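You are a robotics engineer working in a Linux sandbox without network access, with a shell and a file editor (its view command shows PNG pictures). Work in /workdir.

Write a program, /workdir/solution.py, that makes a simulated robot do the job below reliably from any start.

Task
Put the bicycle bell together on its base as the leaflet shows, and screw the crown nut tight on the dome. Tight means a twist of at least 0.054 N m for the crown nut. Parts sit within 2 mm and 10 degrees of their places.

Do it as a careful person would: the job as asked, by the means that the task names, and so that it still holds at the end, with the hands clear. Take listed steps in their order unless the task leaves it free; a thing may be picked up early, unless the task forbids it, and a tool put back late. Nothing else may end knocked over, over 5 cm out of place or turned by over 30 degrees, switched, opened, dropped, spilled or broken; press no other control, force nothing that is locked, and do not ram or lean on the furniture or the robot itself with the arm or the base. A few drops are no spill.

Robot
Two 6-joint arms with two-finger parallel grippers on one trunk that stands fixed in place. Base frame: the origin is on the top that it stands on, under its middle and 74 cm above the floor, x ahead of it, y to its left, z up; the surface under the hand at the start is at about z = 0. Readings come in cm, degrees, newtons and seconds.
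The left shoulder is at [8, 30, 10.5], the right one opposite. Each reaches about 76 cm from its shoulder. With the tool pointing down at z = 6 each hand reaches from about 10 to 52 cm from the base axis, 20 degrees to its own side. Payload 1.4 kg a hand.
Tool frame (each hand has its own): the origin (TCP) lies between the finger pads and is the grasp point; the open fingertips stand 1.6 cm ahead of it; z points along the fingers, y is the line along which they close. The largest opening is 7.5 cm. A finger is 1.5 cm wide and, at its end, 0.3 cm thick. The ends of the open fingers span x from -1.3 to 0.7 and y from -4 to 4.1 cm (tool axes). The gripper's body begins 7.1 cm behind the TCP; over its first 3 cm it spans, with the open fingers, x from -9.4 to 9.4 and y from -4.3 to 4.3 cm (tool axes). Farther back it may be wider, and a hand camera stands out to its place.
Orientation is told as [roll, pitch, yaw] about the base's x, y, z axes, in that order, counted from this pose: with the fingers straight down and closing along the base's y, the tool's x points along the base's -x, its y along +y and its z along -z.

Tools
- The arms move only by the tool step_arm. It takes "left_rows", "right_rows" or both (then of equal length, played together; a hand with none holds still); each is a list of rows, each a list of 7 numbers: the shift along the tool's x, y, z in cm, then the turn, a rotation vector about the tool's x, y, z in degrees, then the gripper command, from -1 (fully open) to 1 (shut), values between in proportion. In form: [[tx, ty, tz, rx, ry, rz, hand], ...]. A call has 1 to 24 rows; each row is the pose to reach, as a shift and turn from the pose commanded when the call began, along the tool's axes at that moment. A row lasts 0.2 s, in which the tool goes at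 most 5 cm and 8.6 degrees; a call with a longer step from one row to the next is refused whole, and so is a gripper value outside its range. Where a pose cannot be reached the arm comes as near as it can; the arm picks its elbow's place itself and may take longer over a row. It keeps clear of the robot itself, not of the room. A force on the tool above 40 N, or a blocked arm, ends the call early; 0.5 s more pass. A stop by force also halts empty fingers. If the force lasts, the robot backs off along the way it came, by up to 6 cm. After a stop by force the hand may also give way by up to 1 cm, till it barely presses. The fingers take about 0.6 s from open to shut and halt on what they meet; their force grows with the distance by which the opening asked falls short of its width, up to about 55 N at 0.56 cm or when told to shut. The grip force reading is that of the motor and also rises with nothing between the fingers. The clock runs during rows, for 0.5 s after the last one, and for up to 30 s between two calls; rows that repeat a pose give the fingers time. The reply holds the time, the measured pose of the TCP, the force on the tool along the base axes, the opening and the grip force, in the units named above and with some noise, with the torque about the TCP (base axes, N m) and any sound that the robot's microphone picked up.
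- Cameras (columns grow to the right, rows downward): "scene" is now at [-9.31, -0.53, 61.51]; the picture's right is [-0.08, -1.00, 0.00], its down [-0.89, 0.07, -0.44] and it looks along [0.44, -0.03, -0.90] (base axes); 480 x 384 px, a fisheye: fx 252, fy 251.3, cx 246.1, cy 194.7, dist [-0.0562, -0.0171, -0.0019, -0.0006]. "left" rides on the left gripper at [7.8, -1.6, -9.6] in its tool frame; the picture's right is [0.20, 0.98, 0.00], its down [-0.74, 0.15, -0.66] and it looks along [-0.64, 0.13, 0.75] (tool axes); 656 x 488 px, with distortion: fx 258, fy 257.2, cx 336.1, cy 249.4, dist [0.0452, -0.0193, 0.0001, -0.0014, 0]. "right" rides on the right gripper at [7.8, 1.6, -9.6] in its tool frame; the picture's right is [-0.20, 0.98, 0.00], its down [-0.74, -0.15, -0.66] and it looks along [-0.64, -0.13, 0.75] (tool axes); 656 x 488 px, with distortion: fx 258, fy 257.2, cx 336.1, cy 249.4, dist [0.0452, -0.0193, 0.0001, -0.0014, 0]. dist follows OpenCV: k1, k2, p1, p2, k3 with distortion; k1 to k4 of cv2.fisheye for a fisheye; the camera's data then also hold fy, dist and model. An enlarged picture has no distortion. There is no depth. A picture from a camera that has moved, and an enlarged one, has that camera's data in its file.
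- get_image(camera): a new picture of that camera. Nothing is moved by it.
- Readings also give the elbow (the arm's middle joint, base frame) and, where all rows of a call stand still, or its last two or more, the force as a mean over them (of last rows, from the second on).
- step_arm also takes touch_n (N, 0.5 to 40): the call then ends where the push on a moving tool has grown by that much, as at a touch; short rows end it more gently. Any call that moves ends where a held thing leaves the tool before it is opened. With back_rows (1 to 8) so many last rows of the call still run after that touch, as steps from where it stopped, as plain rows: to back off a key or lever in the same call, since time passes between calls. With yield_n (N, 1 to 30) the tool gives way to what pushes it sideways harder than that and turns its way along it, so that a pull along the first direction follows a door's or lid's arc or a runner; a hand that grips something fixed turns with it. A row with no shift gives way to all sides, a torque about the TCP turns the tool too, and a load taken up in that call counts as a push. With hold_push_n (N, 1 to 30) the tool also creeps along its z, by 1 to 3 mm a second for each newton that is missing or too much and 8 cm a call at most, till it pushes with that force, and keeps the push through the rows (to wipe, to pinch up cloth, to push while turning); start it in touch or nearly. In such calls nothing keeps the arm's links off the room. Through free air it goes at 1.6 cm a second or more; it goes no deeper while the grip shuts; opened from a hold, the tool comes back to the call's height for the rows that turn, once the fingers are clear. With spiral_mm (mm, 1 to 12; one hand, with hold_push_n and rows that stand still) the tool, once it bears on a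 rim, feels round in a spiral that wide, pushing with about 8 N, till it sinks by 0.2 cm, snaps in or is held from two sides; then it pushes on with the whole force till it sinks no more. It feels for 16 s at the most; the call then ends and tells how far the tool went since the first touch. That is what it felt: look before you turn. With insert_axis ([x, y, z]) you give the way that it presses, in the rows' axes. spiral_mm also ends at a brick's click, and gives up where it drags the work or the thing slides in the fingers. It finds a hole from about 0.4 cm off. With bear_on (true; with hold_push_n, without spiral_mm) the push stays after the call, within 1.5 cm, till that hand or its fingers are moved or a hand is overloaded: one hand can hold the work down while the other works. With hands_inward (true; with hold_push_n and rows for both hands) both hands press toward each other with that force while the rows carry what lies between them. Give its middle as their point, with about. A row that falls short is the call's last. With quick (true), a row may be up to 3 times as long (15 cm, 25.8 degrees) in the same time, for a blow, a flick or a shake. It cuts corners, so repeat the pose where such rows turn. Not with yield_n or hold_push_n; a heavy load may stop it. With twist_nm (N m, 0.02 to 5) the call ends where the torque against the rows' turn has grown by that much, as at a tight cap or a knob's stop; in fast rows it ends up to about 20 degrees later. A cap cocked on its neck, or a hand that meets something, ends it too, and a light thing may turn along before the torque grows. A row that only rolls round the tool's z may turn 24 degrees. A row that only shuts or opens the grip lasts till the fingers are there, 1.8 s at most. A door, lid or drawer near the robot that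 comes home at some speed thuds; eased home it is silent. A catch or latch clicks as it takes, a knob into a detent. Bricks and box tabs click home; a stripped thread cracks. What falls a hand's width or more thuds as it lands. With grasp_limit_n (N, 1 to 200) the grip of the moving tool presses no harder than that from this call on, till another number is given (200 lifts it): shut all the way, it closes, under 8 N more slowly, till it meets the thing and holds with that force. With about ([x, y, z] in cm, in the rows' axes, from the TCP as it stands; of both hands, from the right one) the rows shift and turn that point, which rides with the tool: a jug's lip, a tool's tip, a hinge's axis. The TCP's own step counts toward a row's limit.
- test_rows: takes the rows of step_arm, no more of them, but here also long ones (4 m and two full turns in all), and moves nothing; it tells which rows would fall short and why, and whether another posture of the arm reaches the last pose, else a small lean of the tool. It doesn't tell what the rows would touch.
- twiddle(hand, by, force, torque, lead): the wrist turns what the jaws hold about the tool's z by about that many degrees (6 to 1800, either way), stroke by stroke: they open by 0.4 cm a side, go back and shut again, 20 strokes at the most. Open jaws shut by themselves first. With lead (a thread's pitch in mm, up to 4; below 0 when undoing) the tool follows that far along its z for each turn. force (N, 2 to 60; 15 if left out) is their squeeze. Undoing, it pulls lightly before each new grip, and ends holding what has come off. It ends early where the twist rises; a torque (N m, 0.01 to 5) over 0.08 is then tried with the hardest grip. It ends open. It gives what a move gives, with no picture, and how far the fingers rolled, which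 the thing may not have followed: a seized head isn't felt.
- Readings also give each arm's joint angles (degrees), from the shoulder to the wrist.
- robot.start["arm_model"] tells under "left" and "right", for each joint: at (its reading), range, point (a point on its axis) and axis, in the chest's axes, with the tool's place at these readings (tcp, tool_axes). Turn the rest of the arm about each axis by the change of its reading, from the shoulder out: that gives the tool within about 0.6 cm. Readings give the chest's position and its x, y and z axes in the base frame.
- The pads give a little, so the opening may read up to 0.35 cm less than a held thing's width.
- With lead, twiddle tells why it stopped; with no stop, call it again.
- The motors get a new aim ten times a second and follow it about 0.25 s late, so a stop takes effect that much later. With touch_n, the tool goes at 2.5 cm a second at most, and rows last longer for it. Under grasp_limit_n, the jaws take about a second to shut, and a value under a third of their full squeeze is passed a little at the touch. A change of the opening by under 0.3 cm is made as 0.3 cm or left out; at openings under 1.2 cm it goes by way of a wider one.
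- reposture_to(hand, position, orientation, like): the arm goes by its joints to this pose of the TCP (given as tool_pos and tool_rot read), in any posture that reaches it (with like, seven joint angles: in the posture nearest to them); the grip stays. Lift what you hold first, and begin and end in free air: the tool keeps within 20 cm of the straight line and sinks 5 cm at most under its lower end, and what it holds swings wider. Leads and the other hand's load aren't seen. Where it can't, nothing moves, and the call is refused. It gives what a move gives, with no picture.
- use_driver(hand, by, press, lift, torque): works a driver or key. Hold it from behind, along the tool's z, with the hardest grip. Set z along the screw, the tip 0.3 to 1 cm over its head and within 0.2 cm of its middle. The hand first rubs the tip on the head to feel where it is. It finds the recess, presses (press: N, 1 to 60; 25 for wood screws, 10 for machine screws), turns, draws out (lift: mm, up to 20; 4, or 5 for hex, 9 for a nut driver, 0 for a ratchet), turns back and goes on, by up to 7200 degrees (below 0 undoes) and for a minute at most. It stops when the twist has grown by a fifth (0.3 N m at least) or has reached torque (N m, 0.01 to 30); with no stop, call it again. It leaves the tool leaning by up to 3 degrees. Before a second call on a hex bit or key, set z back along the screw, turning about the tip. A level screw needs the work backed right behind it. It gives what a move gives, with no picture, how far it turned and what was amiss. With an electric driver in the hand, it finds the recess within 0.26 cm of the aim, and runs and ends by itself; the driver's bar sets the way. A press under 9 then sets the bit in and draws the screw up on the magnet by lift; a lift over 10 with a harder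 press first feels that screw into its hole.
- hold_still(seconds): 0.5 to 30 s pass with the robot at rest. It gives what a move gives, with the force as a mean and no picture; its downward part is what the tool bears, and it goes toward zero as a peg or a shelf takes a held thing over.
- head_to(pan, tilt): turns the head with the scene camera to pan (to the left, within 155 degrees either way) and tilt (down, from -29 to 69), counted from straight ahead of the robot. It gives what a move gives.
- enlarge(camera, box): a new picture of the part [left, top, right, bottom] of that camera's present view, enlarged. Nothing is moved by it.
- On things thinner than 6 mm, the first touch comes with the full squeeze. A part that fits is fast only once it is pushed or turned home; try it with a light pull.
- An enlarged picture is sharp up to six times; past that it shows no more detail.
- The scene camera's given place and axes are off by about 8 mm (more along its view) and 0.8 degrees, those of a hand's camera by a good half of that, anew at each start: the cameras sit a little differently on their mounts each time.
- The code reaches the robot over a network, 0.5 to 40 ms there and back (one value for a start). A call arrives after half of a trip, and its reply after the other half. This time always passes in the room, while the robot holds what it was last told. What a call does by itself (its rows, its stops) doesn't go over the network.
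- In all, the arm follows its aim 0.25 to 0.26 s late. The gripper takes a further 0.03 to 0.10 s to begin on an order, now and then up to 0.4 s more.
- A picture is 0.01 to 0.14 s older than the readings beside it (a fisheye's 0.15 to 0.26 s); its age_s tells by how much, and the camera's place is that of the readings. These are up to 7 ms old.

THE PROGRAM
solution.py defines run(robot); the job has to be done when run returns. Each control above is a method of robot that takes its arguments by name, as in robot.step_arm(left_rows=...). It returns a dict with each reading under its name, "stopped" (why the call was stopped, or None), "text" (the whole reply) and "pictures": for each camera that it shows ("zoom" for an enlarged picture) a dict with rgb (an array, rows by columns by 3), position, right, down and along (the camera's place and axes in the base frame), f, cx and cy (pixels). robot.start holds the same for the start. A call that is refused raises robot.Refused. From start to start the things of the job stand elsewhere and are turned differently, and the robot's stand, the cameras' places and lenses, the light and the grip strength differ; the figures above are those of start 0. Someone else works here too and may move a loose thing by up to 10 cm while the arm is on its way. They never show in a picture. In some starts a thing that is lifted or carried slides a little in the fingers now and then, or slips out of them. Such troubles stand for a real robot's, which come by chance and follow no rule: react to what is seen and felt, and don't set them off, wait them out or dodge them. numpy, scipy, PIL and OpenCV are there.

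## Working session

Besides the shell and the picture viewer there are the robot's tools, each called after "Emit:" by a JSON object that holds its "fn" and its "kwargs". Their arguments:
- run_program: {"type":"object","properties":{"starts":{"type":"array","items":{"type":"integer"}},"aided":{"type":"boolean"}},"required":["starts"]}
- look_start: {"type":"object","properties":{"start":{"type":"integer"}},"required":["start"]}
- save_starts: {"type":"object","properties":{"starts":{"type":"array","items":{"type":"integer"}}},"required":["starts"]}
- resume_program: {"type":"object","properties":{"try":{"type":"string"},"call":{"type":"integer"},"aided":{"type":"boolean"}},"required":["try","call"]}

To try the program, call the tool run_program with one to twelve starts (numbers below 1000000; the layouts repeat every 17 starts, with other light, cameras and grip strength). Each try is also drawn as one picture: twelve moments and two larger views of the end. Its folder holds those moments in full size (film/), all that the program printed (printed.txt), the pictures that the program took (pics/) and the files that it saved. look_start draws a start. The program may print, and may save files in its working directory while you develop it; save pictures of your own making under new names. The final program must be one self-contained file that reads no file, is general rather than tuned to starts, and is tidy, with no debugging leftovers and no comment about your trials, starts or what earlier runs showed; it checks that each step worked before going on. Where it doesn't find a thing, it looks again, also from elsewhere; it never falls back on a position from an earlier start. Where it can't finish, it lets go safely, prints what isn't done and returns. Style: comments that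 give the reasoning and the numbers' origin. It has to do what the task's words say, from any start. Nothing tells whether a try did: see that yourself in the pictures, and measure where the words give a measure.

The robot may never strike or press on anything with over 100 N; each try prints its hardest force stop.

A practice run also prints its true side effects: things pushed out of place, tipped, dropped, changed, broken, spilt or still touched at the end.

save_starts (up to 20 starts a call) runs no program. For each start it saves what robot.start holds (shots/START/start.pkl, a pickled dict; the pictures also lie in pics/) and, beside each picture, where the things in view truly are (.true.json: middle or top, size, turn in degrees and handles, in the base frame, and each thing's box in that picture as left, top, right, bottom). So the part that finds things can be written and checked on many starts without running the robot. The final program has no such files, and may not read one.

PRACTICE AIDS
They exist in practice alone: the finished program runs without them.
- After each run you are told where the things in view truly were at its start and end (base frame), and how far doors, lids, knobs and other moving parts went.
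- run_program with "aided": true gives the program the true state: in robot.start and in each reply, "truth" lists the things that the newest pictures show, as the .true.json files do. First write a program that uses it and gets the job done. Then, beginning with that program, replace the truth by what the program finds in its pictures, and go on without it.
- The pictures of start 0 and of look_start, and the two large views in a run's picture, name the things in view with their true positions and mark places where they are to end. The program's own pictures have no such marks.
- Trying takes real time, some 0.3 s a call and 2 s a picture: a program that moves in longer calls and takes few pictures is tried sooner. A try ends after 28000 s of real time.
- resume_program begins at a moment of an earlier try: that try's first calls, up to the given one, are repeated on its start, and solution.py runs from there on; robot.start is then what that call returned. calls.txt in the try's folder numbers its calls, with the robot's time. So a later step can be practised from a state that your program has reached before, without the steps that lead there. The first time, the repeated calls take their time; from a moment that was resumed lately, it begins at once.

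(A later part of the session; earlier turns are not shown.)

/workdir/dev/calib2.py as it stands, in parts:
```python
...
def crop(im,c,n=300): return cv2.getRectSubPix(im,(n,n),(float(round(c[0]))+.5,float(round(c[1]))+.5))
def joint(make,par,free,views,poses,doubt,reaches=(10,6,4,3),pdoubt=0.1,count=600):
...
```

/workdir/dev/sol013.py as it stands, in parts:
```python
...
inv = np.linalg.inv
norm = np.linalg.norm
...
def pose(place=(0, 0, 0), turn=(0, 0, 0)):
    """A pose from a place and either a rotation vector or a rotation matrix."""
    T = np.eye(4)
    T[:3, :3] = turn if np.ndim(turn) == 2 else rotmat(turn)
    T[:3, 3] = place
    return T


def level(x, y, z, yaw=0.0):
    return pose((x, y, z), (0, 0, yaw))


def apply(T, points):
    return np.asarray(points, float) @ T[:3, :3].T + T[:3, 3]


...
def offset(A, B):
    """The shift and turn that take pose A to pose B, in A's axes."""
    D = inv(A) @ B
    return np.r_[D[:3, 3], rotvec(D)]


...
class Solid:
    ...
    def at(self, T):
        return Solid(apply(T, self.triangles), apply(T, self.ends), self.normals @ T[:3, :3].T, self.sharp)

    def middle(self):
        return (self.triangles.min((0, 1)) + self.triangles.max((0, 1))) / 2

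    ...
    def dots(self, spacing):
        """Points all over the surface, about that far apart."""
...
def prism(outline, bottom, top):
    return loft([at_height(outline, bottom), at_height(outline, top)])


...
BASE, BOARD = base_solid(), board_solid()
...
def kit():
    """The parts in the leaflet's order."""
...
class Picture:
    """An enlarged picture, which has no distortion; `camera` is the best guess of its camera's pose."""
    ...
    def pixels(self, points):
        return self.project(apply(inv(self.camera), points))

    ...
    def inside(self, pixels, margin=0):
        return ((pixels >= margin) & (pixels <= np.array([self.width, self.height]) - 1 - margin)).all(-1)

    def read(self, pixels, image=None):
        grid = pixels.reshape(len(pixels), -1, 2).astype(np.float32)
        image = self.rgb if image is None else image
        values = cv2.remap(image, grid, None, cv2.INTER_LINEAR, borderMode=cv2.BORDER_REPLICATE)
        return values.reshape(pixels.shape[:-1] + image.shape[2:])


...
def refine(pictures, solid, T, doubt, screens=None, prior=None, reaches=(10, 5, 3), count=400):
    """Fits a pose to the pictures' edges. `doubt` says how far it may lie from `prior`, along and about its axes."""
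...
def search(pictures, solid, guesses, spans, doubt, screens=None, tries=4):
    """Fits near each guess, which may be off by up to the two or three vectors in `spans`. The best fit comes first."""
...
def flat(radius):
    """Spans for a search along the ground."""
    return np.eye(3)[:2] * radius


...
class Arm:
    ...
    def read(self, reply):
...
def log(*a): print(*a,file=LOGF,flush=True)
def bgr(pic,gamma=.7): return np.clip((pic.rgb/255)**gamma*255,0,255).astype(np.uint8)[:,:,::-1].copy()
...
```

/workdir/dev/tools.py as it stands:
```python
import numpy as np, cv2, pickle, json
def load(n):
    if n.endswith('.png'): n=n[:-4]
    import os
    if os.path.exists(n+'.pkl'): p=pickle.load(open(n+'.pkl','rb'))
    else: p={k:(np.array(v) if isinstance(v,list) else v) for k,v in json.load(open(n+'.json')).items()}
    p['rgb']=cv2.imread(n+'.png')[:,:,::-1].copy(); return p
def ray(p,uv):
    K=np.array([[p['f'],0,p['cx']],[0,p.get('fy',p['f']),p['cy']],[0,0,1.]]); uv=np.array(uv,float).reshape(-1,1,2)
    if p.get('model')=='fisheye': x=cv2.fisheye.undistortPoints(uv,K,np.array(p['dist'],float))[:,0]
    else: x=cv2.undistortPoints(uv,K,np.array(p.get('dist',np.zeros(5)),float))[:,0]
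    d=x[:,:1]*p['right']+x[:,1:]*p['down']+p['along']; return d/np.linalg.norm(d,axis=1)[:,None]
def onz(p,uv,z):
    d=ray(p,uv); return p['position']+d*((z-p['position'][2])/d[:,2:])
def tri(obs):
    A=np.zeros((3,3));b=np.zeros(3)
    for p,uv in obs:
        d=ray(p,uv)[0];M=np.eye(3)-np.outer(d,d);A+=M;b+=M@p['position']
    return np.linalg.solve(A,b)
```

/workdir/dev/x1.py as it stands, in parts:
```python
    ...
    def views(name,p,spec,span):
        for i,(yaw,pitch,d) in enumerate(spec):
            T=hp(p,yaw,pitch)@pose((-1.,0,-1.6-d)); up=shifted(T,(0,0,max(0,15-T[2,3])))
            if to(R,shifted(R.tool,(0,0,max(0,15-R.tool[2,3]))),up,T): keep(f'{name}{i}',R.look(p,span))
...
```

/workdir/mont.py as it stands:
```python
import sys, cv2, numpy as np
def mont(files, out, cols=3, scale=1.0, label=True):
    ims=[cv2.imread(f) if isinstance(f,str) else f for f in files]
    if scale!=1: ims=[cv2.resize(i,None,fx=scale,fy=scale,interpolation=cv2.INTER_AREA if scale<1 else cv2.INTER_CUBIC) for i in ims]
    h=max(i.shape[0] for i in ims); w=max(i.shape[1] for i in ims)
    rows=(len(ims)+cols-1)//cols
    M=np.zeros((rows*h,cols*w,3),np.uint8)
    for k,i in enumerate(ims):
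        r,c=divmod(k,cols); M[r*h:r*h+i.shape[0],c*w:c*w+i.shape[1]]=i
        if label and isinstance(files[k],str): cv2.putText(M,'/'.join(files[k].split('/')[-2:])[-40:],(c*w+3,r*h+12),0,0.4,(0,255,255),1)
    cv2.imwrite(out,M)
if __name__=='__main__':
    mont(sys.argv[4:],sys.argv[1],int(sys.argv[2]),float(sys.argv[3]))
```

View /workdir/pics/m.png

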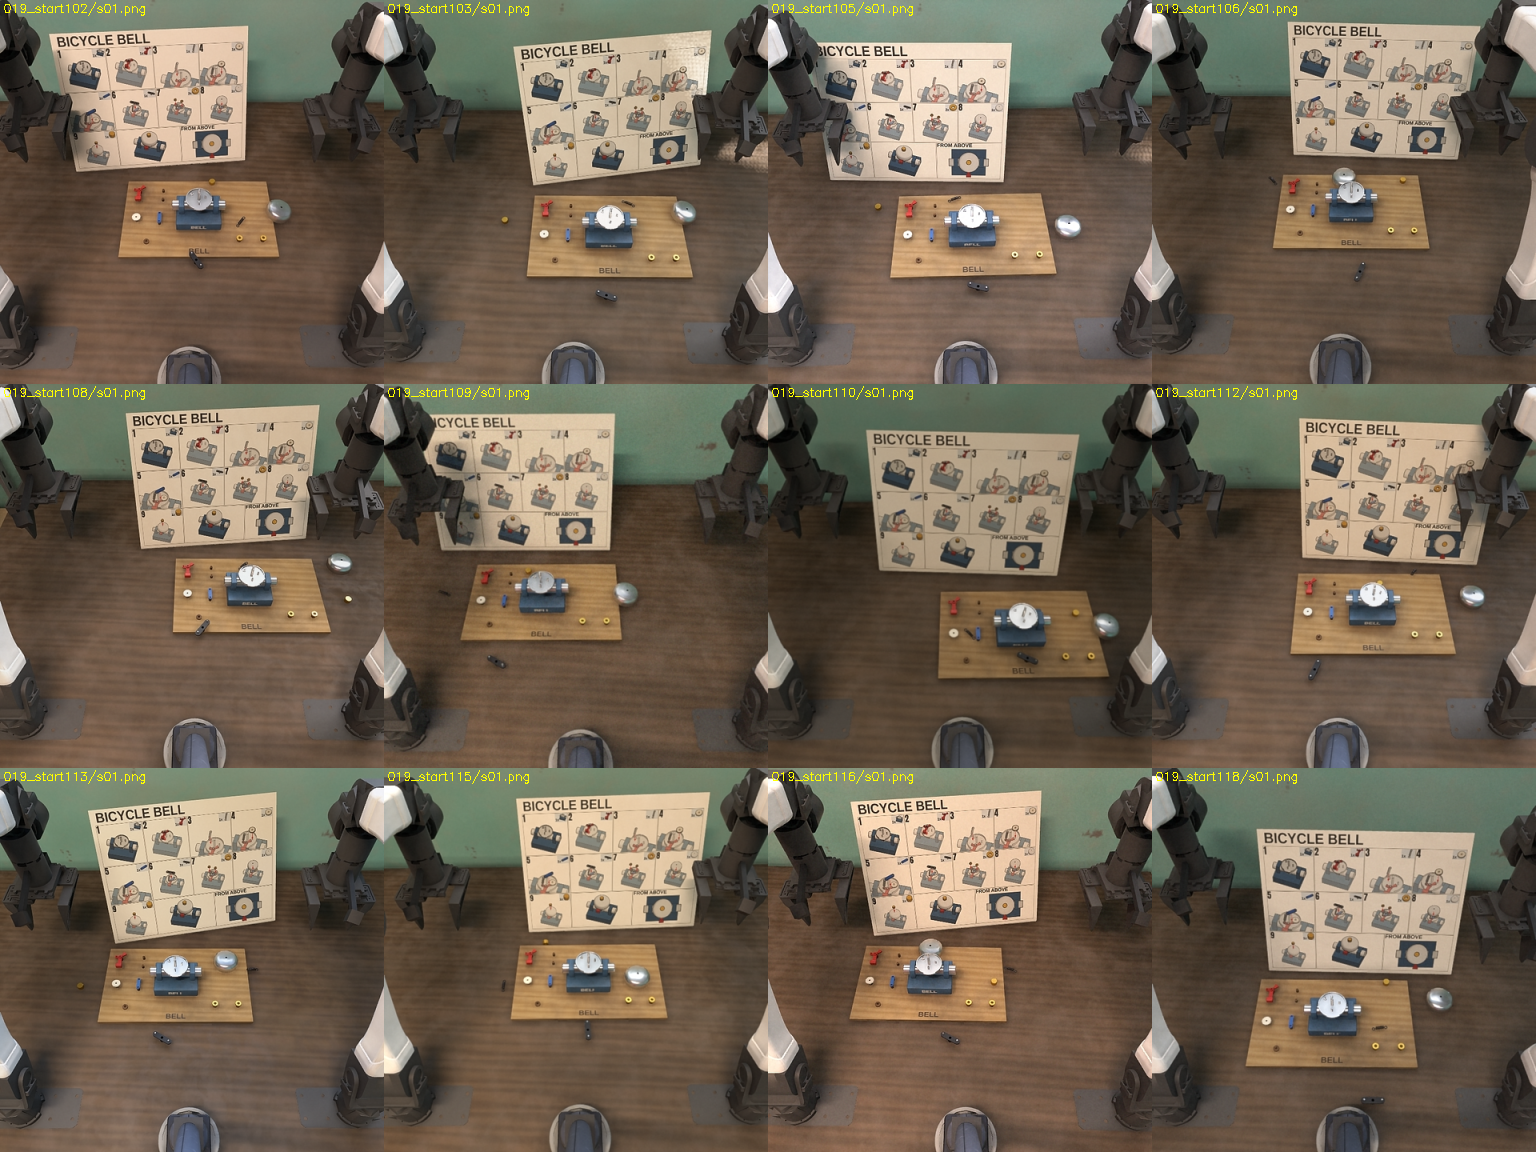

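View /workdir/pics/m2.png

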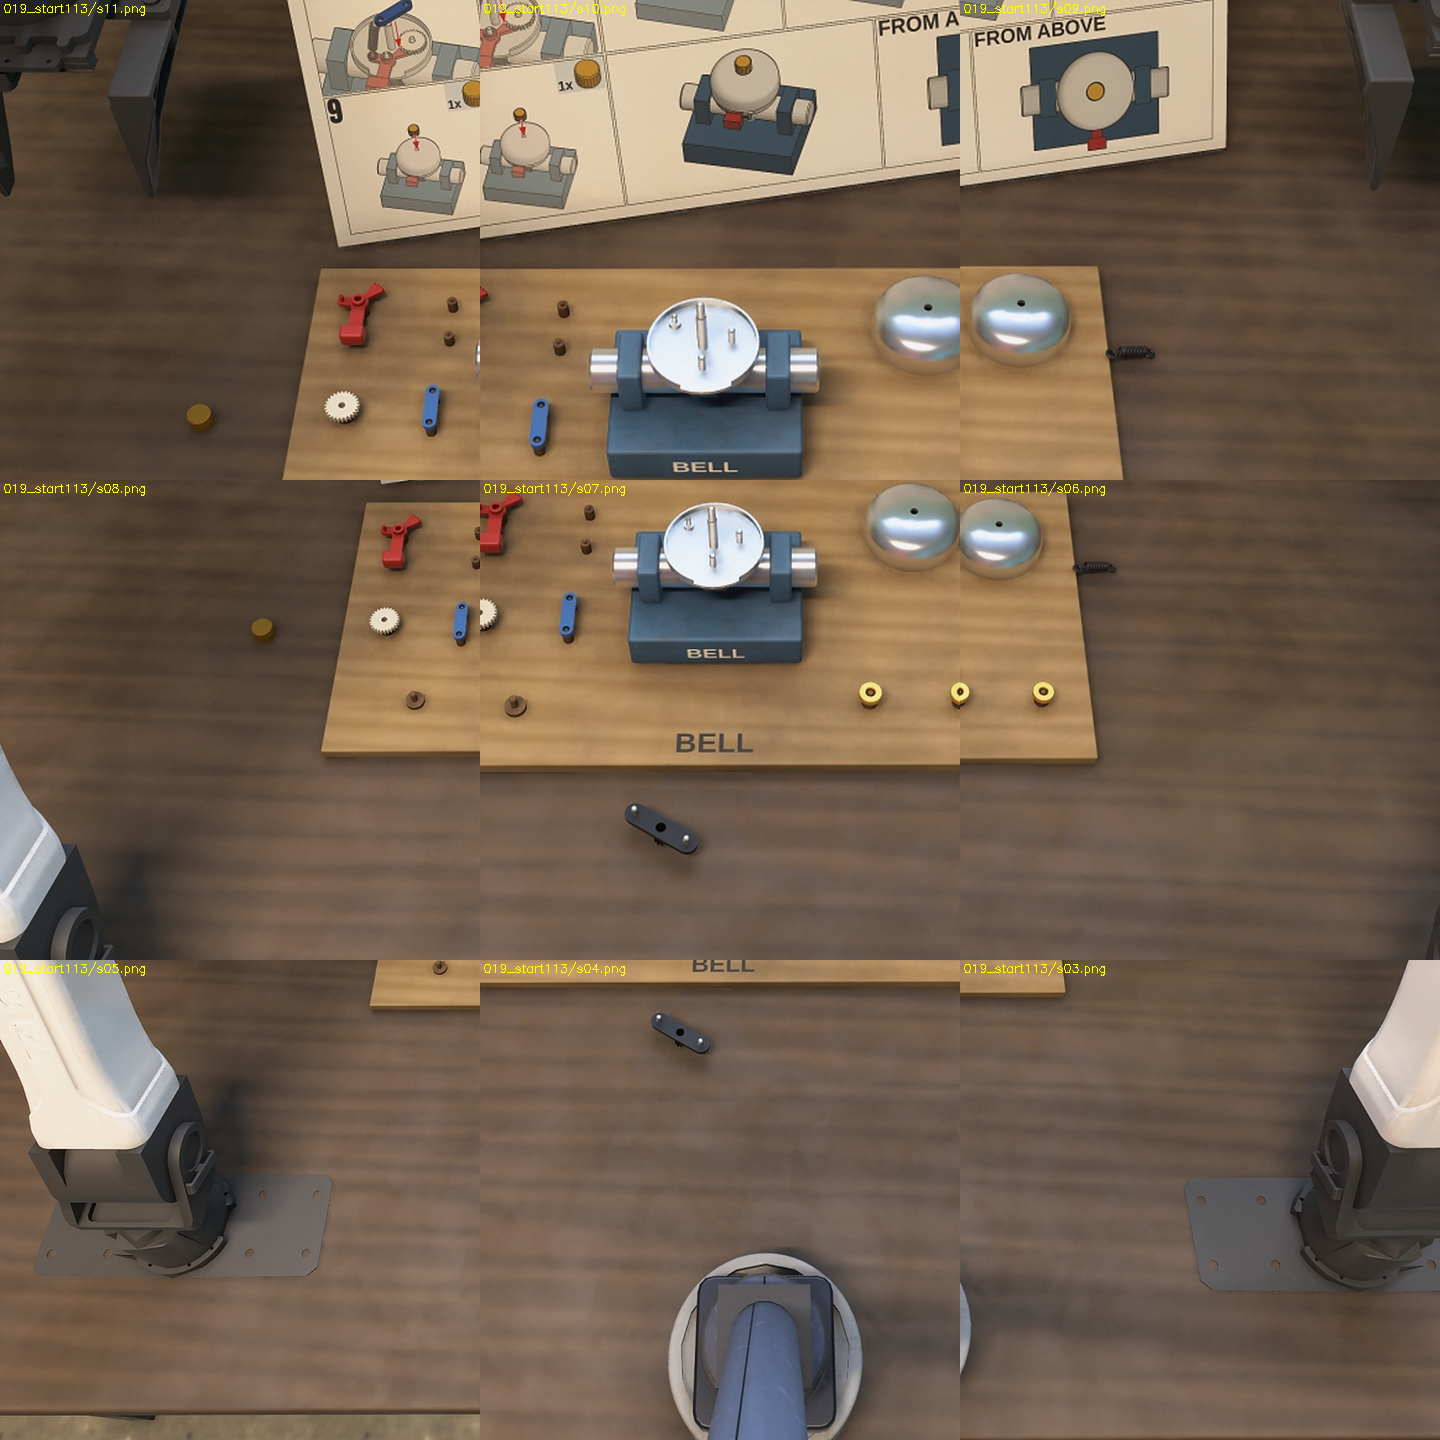

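```bash
cd /workdir && cat >> dev/env.py <<'EOF'
SURVEY=sorted(glob.glob('/workdir/runs/019_start*'))
def survey(d):
    out,TR=pickle.load(open(d+'/survey.pkl','rb')); pics=[]
    for n,(kind,data,cam) in enumerate(out):
        data=dict(data,rgb=cv2.imread(f'{d}/s{n:02d}.png')[:,:,::-1]); p=Picture(data,cam); p.kind=kind; p.data=data; pics.append(p)
    st=int(d.split('start')[1])%17
    for c in('scene','left','right'):
        for x in json.load(open(f'/workdir/shots/{st}/pics/000_{c}.true.json'))['things']: TR.setdefault(x['name'],x)
    b=TR['bell base']['centre']; return pics,TR,level(b[0],b[1],7.2)
def true_poses(TR,W):
    def tp(n,z):
        x=TR.get(n); return None if x is None else level(x['centre'][0],x['centre'][1],x['centre'][2]-z,x['yaw'])
    return [W@level(6.5,13.5,-5.5),tp('lever spring',.3),W@level(-1,13.5,-5.7),W@level(-1,8.5,-5.5),tp('rotor arm',.95),W@level(-6.2,-8.5,-5.5),W@level(-6.2,-13.5,-5.5),tp('bell dome',1.07),tp('crown nut',.5)]
EOF
cat > dev/s3.py <<'EOF'
exec(open('/workdir/dev/env.py').read())
parts=kit(); C={}; views=[]; poses=[]; LT=[]
def make(q):
    return prism(np.array([(0,-q['w']),(q['l'],-q['w']),(q['l'],q['w']),(0,q['w'])]),-.1,0).at(pose((0,0,q['z']),(0,q['a_l']-90,0)))
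par=dict(w=21.,l=29.7,z=.1,a_l=27.)
for d in SURVEY:
    pics,TR,W=survey(d); S=BASE+BOARD
    f=search([pics[2]],S,[W],flat(3),(2,2,1,.8,.8,1))[0]; f=refine(pics[1:3],S,f.T,(2,2,1,.8,.8,1),prior=W); print(d[-3:],round(f.support,2),offset(W,f.T),end=' ')
    for p in pics[1:12]: p.camera=W@inv(f.T)@p.camera
    L=TR['bell leaflet']; T=level(*L['centre'][:2],0,L['yaw']+90)@level(-9.65,0,0)
    f=search([pics[1]],make(par),[T],flat(3),(2,2,.01,.01,.01,3))[0]; print('leaflet',round(f.support,2),offset(T,f.T)[[0,1,5]]); views.append((pics[1],len(poses),None)); poses.append(f.T); LT.append(T)
    for part,T in zip(parts,true_poses(TR,W)):
        if T is None: continue
        for p in pics[3:]:
            c=p.pixels(apply(T,part.solid.middle()))
            if not p.inside(c,35) or apply(inv(p.camera),T[:3,3])[2]<5: continue
            f=search([p],part.solid,[T],flat(.7),(.5,.5,.2,5,5,3),BASE.at(W),tries=2)[0]
            if f.support<.45 or f.count<60: continue
            top=part.dots[part.dots[:,2]>np.percentile(part.dots[:,2],40)]; rgb=p.read(p.pixels(apply(f.T,top)))+8
            k=int(p.f[0]/norm(T[:3,3]-p.camera[:3,3])*7)//2*2+1; bg=cv2.getRectSubPix(p.rgb,(k,k),tuple(map(float,c))); bg=np.median(bg.reshape(-1,3),0)+8
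            m=np.median(rgb,0); C.setdefault(part.name,[]).append([np.median(np.log(rgb[:,0]/rgb[:,1])),np.median(np.log(rgb[:,2]/rgb[:,1])),np.log(m.mean()/bg.mean()),m.mean(),f.support,np.log(bg[0]/bg[1]),np.log(bg[2]/bg[1])])
    for name,P,p in (('block',[(-3.2,y,-3.6) for y in range(-3,4)],pics[2]),('board',[(x,y,-6.3) for x in(-8,2) for y in(-8,-5,5)],pics[2]),('table',[(-16,y,-7.2) for y in range(-10,10)],pics[1])):
        m=np.median(p.read(p.pixels(apply(W,P))),0)+8; C.setdefault(name,[]).append([np.log(m[0]/m[1]),np.log(m[2]/m[1]),0,m.mean()])
    p=pics[1]; m=np.median(p.read(p.pixels(apply(poses[-1],make(par).dots(2)))),0)+8; C.setdefault('leaflet',[]).append([np.log(m[0]/m[1]),np.log(m[2]/m[1]),np.log(m.mean()/(np.median(p.rgb)+8)),m.mean()])
par=joint(make,par,list(par),views,poses,(.3,.3,.001,.001,.001,2),pdoubt=1)
print(np.mean([offset(a,b) for a,b in zip(LT,poses)],0))
for k,v in C.items(): print(k,len(v),*(np.percentile(v,q,axis=0).round(2) for q in(2,50,98)))
EOF
python3 dev/s3.py
```

```text
102 0.78 [-1.051  0.824  0.055  0.549  0.557  0.375] leaflet 0.7 [ 0.445 -0.098  0.439]
103 0.75 [-0.296  0.43  -0.382  0.12   0.208 -0.372] leaflet 0.82 [1.758 0.025 0.408]
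105 0.77 [-0.164 -0.068 -0.235 -0.766  0.243  1.183] leaflet 0.83 [ 1.871 -0.139  0.309]
106 0.77 [ 1.123  0.721 -0.673  0.205 -0.156 -0.126] leaflet 0.75 [ 1.815  0.262 -0.16 ]
108 0.81 [ 0.858 -0.335 -0.22  -0.04   0.108 -0.131] leaflet 0.78 [ 1.862  0.227 -0.324]
109 0.74 [-0.992 -0.517  0.086 -0.393  0.801 -0.065] leaflet 0.58 [ 1.073 -0.433  2.305]
110 0.74 [ 1.224  0.042 -0.088  0.114 -0.544  0.588] leaflet 0.77 [ 1.753 -0.408  0.414]
112 0.76 [ 0.894  1.365  0.278  0.725 -0.147  0.254] leaflet 0.76 [1.76  0.269 0.126]
113 0.8 [ 0.498  0.777 -1.74   0.094  0.316  0.112] leaflet 0.83 [ 1.825  0.182 -0.155]
115 0.77 [ 0.708 -0.305 -0.939 -0.701 -0.071  0.156] leaflet 0.81 [1.884 0.224 0.121]
116 0.78 [ 0.487 -1.223 -1.036  0.453  0.393 -0.814] leaflet 0.66 [ 0.473 -0.072  0.287]
118 0.76 [ 0.365 -0.474 -0.657  0.332 -0.034 -0.382] leaflet 0.77 [ 1.732  0.279 -0.001]
w=21.588(0.034), l=30.900(0.048), z=-1.001(0.098), a_l=30.081(0.097)
support [0.97 0.92 0.91 0.93 0.98 0.91 1.   0.89 1.   0.97 1.   1.  ]
[ 1.379 -0.106  0.    -0.     0.     0.138]
thumb lever 63 [ 0.7  -0.24 -0.14 62.13  0.71  0.17 -0.38] [ 0.99 -0.13 -0.07 95.07  0.77  0.29 -0.32] [  1.12  -0.02   0.1  122.28   0.83   0.4   -0.17]
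lever spring 66 [ 0.07 -0.24 -1.02 35.02  0.53  0.01 -0.4 ] [ 0.17 -0.14 -0.82 54.36  0.87  0.23 -0.33] [ 0.26 -0.05 -0.24 70.29  0.92  0.28 -0.18]
double gear 46 [  0.01  -0.16   0.49 164.85   0.55   0.19  -0.41] [  0.06  -0.11   0.6  218.44   0.62   0.23  -0.35] [  0.15  -0.01   0.72 258.78   0.75   0.31  -0.26]
keeper link 77 [-0.39  0.13 -0.08 61.59  0.59 -0.21 -0.39] [ -0.23   0.37   0.04 117.42   0.92   0.23  -0.33] [ -0.04   0.44   0.26 161.     0.97   0.3   -0.04]
rotor arm 57 [ 0.   -0.13 -0.65 37.67  0.71  0.14 -0.34] [ 0.08 -0.05 -0.31 61.6   0.83  0.21 -0.21] [ 0.17  0.05 -0.05 95.93  0.89  0.29 -0.09]
first striker ring 56 [ 0.04 -0.87 -0.18 87.7   0.73  0.18 -0.4 ] [  0.22  -0.74   0.01 144.9    0.8    0.23  -0.35] [  0.35  -0.11   0.58 238.8    0.86   0.32  -0.27]
second striker ring 54 [ 0.09 -0.88 -0.19 92.79  0.75  0.16 -0.41] [  0.24  -0.77  -0.08 144.59   0.82   0.23  -0.36] [  0.34  -0.39   0.26 197.43   0.87   0.31  -0.28]
bell dome 53 [-0.02 -0.15 -0.15 99.03  0.53 -0.04 -0.35] [  0.04  -0.1    0.1  116.55   0.71   0.1   -0.25] [  0.18  -0.03   0.5  152.66   0.83   0.21  -0.01]
crown nut 60 [ 0.03 -0.97 -0.25 75.92  0.61  0.14 -0.44] [  0.25  -0.84   0.12 117.52   0.8    0.24  -0.38] [  0.35  -0.21   0.92 222.56   0.88   0.33  -0.13]
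block 12 [-0.23  0.14  0.   82.79] [-0.2   0.16  0.   93.64] [ -0.16   0.21   0.   110.96]
board 12 [  0.21  -0.37   0.   108.34] [  0.23  -0.33   0.   124.92] [  0.29  -0.25   0.   151.24]
table 12 [ 0.15 -0.23  0.   75.81] [ 0.19 -0.18  0.   95.6 ] [  0.24  -0.12   0.   109.89]
leaflet 12 [  0.07  -0.17   0.54 151.42] [  0.1   -0.14   0.67 180.17] [  0.14  -0.1    0.75 202.  ]
```

```bash
cd /workdir && cat > dev/s4.py <<'EOF'
exec(open('/workdir/dev/env.py').read())
ims=[]
for d,k in (('115',8),('108',8),('112',1),('113',1),('102',7)):
    pics,TR,W=survey('/workdir/runs/019_start'+d); T=true_poses(TR,W)[k]; got=0
    for p in pics[::-1][:-3]:
        c=p.pixels(apply(T,(0,0,.5)))
        if p.inside(c,20) and apply(inv(p.camera),T[:3,3])[2]>5 and got<4:
            got+=1; s=p.f[0]/norm(T[:3,3]-p.camera[:3,3]); n=int(s*(5 if k!=7 else 9)); ims.append(cv2.resize(crop(bgr(p,1),c,n),(250,250),interpolation=cv2.INTER_CUBIC))
mont(ims,'pics/m.png',6)
EOF
python3 dev/s4.py
```

```text
(no output)
```

View /workdir/pics/m.png

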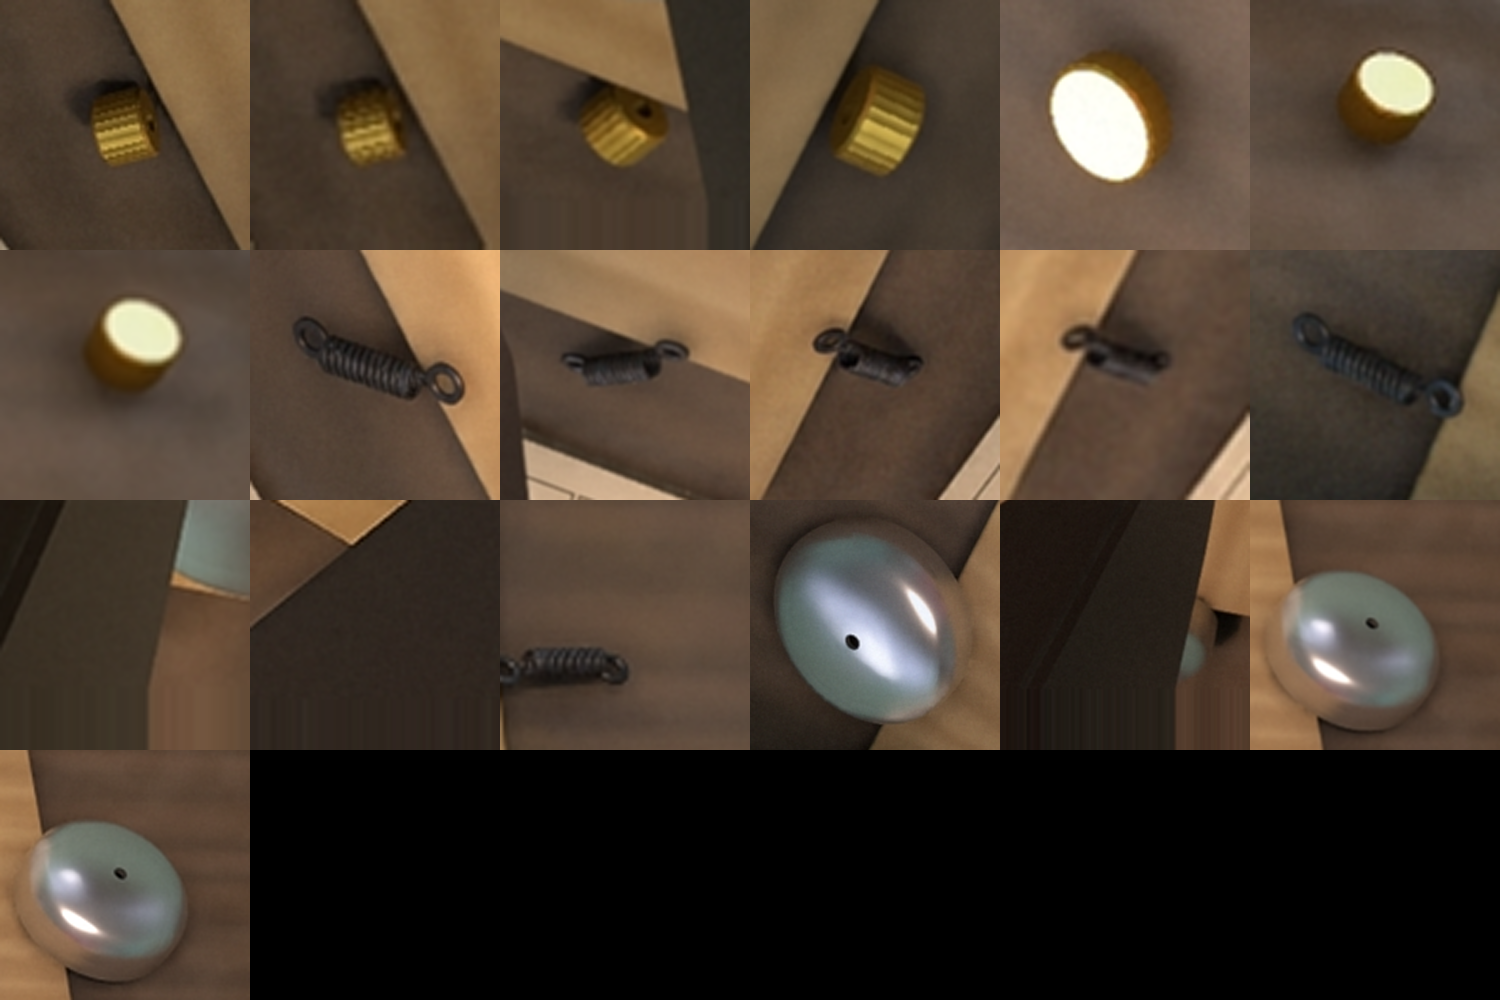

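```bash
cd /workdir && ls -la . src dev runs && wc -l src/*.py && cat dev/build.sh
```

```text
.:
total 104
drwxr-xr-x  9 agent agent  4096 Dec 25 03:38 .
drwxr-xr-x 22 root  root   4096 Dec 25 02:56 ..
drwxr-xr-x  2 agent agent  4096 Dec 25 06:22 __pycache__
drwxr-xr-x  2 agent agent  4096 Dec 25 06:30 dev
-rw-r--r--  1 agent agent   785 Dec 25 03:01 mont.py
drwxr-xr-x  2 agent agent  4096 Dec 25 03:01 pics
drwxr-xr-x 40 agent agent  4096 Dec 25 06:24 runs
drwxr-xr-x 19 agent agent  4096 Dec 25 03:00 shots
-rw-r--r--  1 agent agent 64072 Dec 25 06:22 solution.py
drwxr-xr-x  2 agent agent  4096 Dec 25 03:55 src
drwxr-xr-x  3 agent agent  4096 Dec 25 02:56 start0

dev:
total 388
drwxr-xr-x 2 agent agent   4096 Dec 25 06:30 .
drwxr-xr-x 9 agent agent   4096 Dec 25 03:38 ..
-rw-r--r-- 1 agent agent   1087 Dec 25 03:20 a4.py
-rw-r--r-- 1 agent agent 125928 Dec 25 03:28 a7.pkl
-rw-r--r-- 1 agent agent    666 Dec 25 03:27 a7.py
-rw-r--r-- 1 agent agent   1974 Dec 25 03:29 a7b.py
-rw-r--r-- 1 agent agent   1389 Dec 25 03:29 a7c.py
-rw-r--r-- 1 agent agent    212 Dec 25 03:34 a7d.py
-rw-r--r-- 1 agent agent   4629 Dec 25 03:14 base2.pkl
-rw-r--r-- 1 agent agent    922 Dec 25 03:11 baseT.pkl
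-rwxr-xr-x 1 agent agent    236 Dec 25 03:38 build.sh
-rw-r--r-- 1 agent agent   2300 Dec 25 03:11 c_base.py
-rw-r--r-- 1 agent agent    888 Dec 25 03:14 c_base2.py
-rw-r--r-- 1 agent agent   1567 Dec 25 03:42 c_dome.py
-rw-r--r-- 1 agent agent   2036 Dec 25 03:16 c_finger.py
-rw-r--r-- 1 agent agent   2195 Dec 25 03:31 c_finger2.py
-rw-r--r-- 1 agent agent   2240 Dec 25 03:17 c_more.py
-rw-r--r-- 1 agent agent   3561 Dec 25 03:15 c_parts.py
-rw-r--r-- 1 agent agent    873 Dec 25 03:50 c_pegs.py
-rw-r--r-- 1 agent agent   6913 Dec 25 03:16 calib.py
-rw-r--r-- 1 agent agent   2927 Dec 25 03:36 calib2.py
-rw-r--r-- 1 agent agent    833 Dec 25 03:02 e1.py
-rw-r--r-- 1 agent agent   1993 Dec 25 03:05 e2.py
-rw-r--r-- 1 agent agent   1734 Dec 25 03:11 e3.py
-rw-r--r-- 1 agent agent    935 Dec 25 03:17 e4.py
-rw-r--r-- 1 agent agent   1769 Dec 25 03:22 e5.py
-rw-r--r-- 1 agent agent   2312 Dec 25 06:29 env.py
-rw-r--r-- 1 agent agent   1485 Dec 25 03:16 finger.pkl
-rw-r--r-- 1 agent agent   3008 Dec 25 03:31 finger2.pkl
-rw-r--r-- 1 agent agent   1409 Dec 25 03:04 kin.py
-rw-r--r-- 1 agent agent   3057 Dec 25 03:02 lib0.py
-rw-r--r-- 1 agent agent  10570 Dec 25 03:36 old_vision.py
-rw-r--r-- 1 agent agent   1357 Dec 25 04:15 s1.py
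-rw-r--r-- 1 agent agent    880 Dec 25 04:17 s2.py
-rw-r--r-- 1 agent agent   2472 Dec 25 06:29 s3.py
-rw-r--r-- 1 agent agent    531 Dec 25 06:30 s4.py
-rw-r--r-- 1 agent agent  64105 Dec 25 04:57 sol013.py
-rw-r--r-- 1 agent agent   1314 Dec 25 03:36 t1.py
-rw-r--r-- 1 agent agent   1481 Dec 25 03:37 t1b.py
-rw-r--r-- 1 agent agent   1883 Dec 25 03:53 t2.py
-rw-r--r-- 1 agent agent   1013 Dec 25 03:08 tools.py
-rw-r--r-- 1 agent agent   1911 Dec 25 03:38 x0.py
-rw-r--r-- 1 agent agent   2041 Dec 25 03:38 x1.py
-rw-r--r-- 1 agent agent   1284 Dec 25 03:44 x2.py
-rw-r--r-- 1 agent agent   1153 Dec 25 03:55 x3.py
-rw-r--r-- 1 agent agent   1648 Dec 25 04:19 x4.py
-rw-r--r-- 1 agent agent   1468 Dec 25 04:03 x5.py
-rw-r--r-- 1 agent agent   1615 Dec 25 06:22 x6.py

runs:
total 168
drwxr-xr-x 40 agent agent  4096 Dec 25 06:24 .
drwxr-xr-x  9 agent agent  4096 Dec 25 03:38 ..
drwxr-xr-x  4 agent agent  4096 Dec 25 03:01 002_start0
drwxr-xr-x  4 agent agent  4096 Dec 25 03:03 003_start0
drwxr-xr-x  4 agent agent  4096 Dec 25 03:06 004_start0
drwxr-xr-x  4 agent agent  4096 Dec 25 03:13 005_start0
drwxr-xr-x  4 agent agent  4096 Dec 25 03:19 006_start0
drwxr-xr-x  4 agent agent  4096 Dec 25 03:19 006_start4
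drwxr-xr-x  4 agent agent  4096 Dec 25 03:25 007_start0
drwxr-xr-x  4 agent agent  4096 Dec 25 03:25 007_start1
drwxr-xr-x  4 agent agent  4096 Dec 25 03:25 007_start11
drwxr-xr-x  4 agent agent  4096 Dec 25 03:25 007_start3
drwxr-xr-x  4 agent agent  4096 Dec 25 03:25 007_start4
drwxr-xr-x  4 agent agent  4096 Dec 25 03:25 007_start9
drwxr-xr-x  4 agent agent  4096 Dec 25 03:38 008_start0
drwxr-xr-x  4 agent agent  4096 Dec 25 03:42 009_start0
drwxr-xr-x  4 agent agent  4096 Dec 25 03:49 010_start0
drwxr-xr-x  4 agent agent  4096 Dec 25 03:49 010_start4
drwxr-xr-x  4 agent agent  4096 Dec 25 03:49 010_start9
drwxr-xr-x  4 agent agent  4096 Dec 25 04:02 011_start12
drwxr-xr-x  4 agent agent  4096 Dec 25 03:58 011_start2
drwxr-xr-x  4 agent agent  4096 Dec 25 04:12 012_start12
drwxr-xr-x  4 agent agent 12288 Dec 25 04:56 013_start12
drwxr-xr-x  4 agent agent  4096 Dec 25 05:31 014_start12
drwxr-xr-x  4 agent agent  4096 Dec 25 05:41 015_start12
drwxr-xr-x  4 agent agent  4096 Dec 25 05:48 016_start12
drwxr-xr-x  4 agent agent  4096 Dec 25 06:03 017_start12
drwxr-xr-x  4 agent agent  4096 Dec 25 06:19 018_start12
drwxr-xr-x  4 agent agent  4096 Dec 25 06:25 019_start102
drwxr-xr-x  4 agent agent  4096 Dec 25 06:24 019_start103
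drwxr-xr-x  4 agent agent  4096 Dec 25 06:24 019_start105
drwxr-xr-x  4 agent agent  4096 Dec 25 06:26 019_start106
drwxr-xr-x  4 agent agent  4096 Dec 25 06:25 019_start108
drwxr-xr-x  4 agent agent  4096 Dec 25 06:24 019_start109
drwxr-xr-x  4 agent agent  4096 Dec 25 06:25 019_start110
drwxr-xr-x  4 agent agent  4096 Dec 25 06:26 019_start112
drwxr-xr-x  4 agent agent  4096 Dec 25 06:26 019_start113
drwxr-xr-x  4 agent agent  4096 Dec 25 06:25 019_start115
drwxr-xr-x  4 agent agent  4096 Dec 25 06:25 019_start116
drwxr-xr-x  4 agent agent  4096 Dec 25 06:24 019_start118

src:
total 84
drwxr-xr-x 2 agent agent  4096 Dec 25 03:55 .
drwxr-xr-x 9 agent agent  4096 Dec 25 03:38 ..
-rw-r--r-- 1 agent agent  7770 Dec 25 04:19 10_geom.py
-rw-r--r-- 1 agent agent  5589 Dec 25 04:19 20_shapes.py
-rw-r--r-- 1 agent agent  3133 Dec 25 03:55 25_parts.py
-rw-r--r-- 1 agent agent 13388 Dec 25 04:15 30_vision.py
-rw-r--r-- 1 agent agent 10355 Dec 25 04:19 40_arm.py
-rw-r--r-- 1 agent agent  5315 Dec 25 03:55 50_room.py
-rw-r--r-- 1 agent agent  4445 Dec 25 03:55 55_plan.py
-rw-r--r-- 1 agent agent 11307 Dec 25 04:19 60_job.py
  200 src/10_geom.py
  113 src/20_shapes.py
   51 src/25_parts.py
  249 src/30_vision.py
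  197 src/40_arm.py
   95 src/50_room.py
   85 src/55_plan.py
  226 src/60_job.py
 1216 total
#!/bin/bash
# dev/build.sh extra... : solution.py = src + extras
cd /workdir; cat src/*.py > solution.py; for f in "$@"; do echo >> solution.py; cat dev/$f.py >> solution.py; done; python3 -m py_compile solution.py && wc -l solution.py
```

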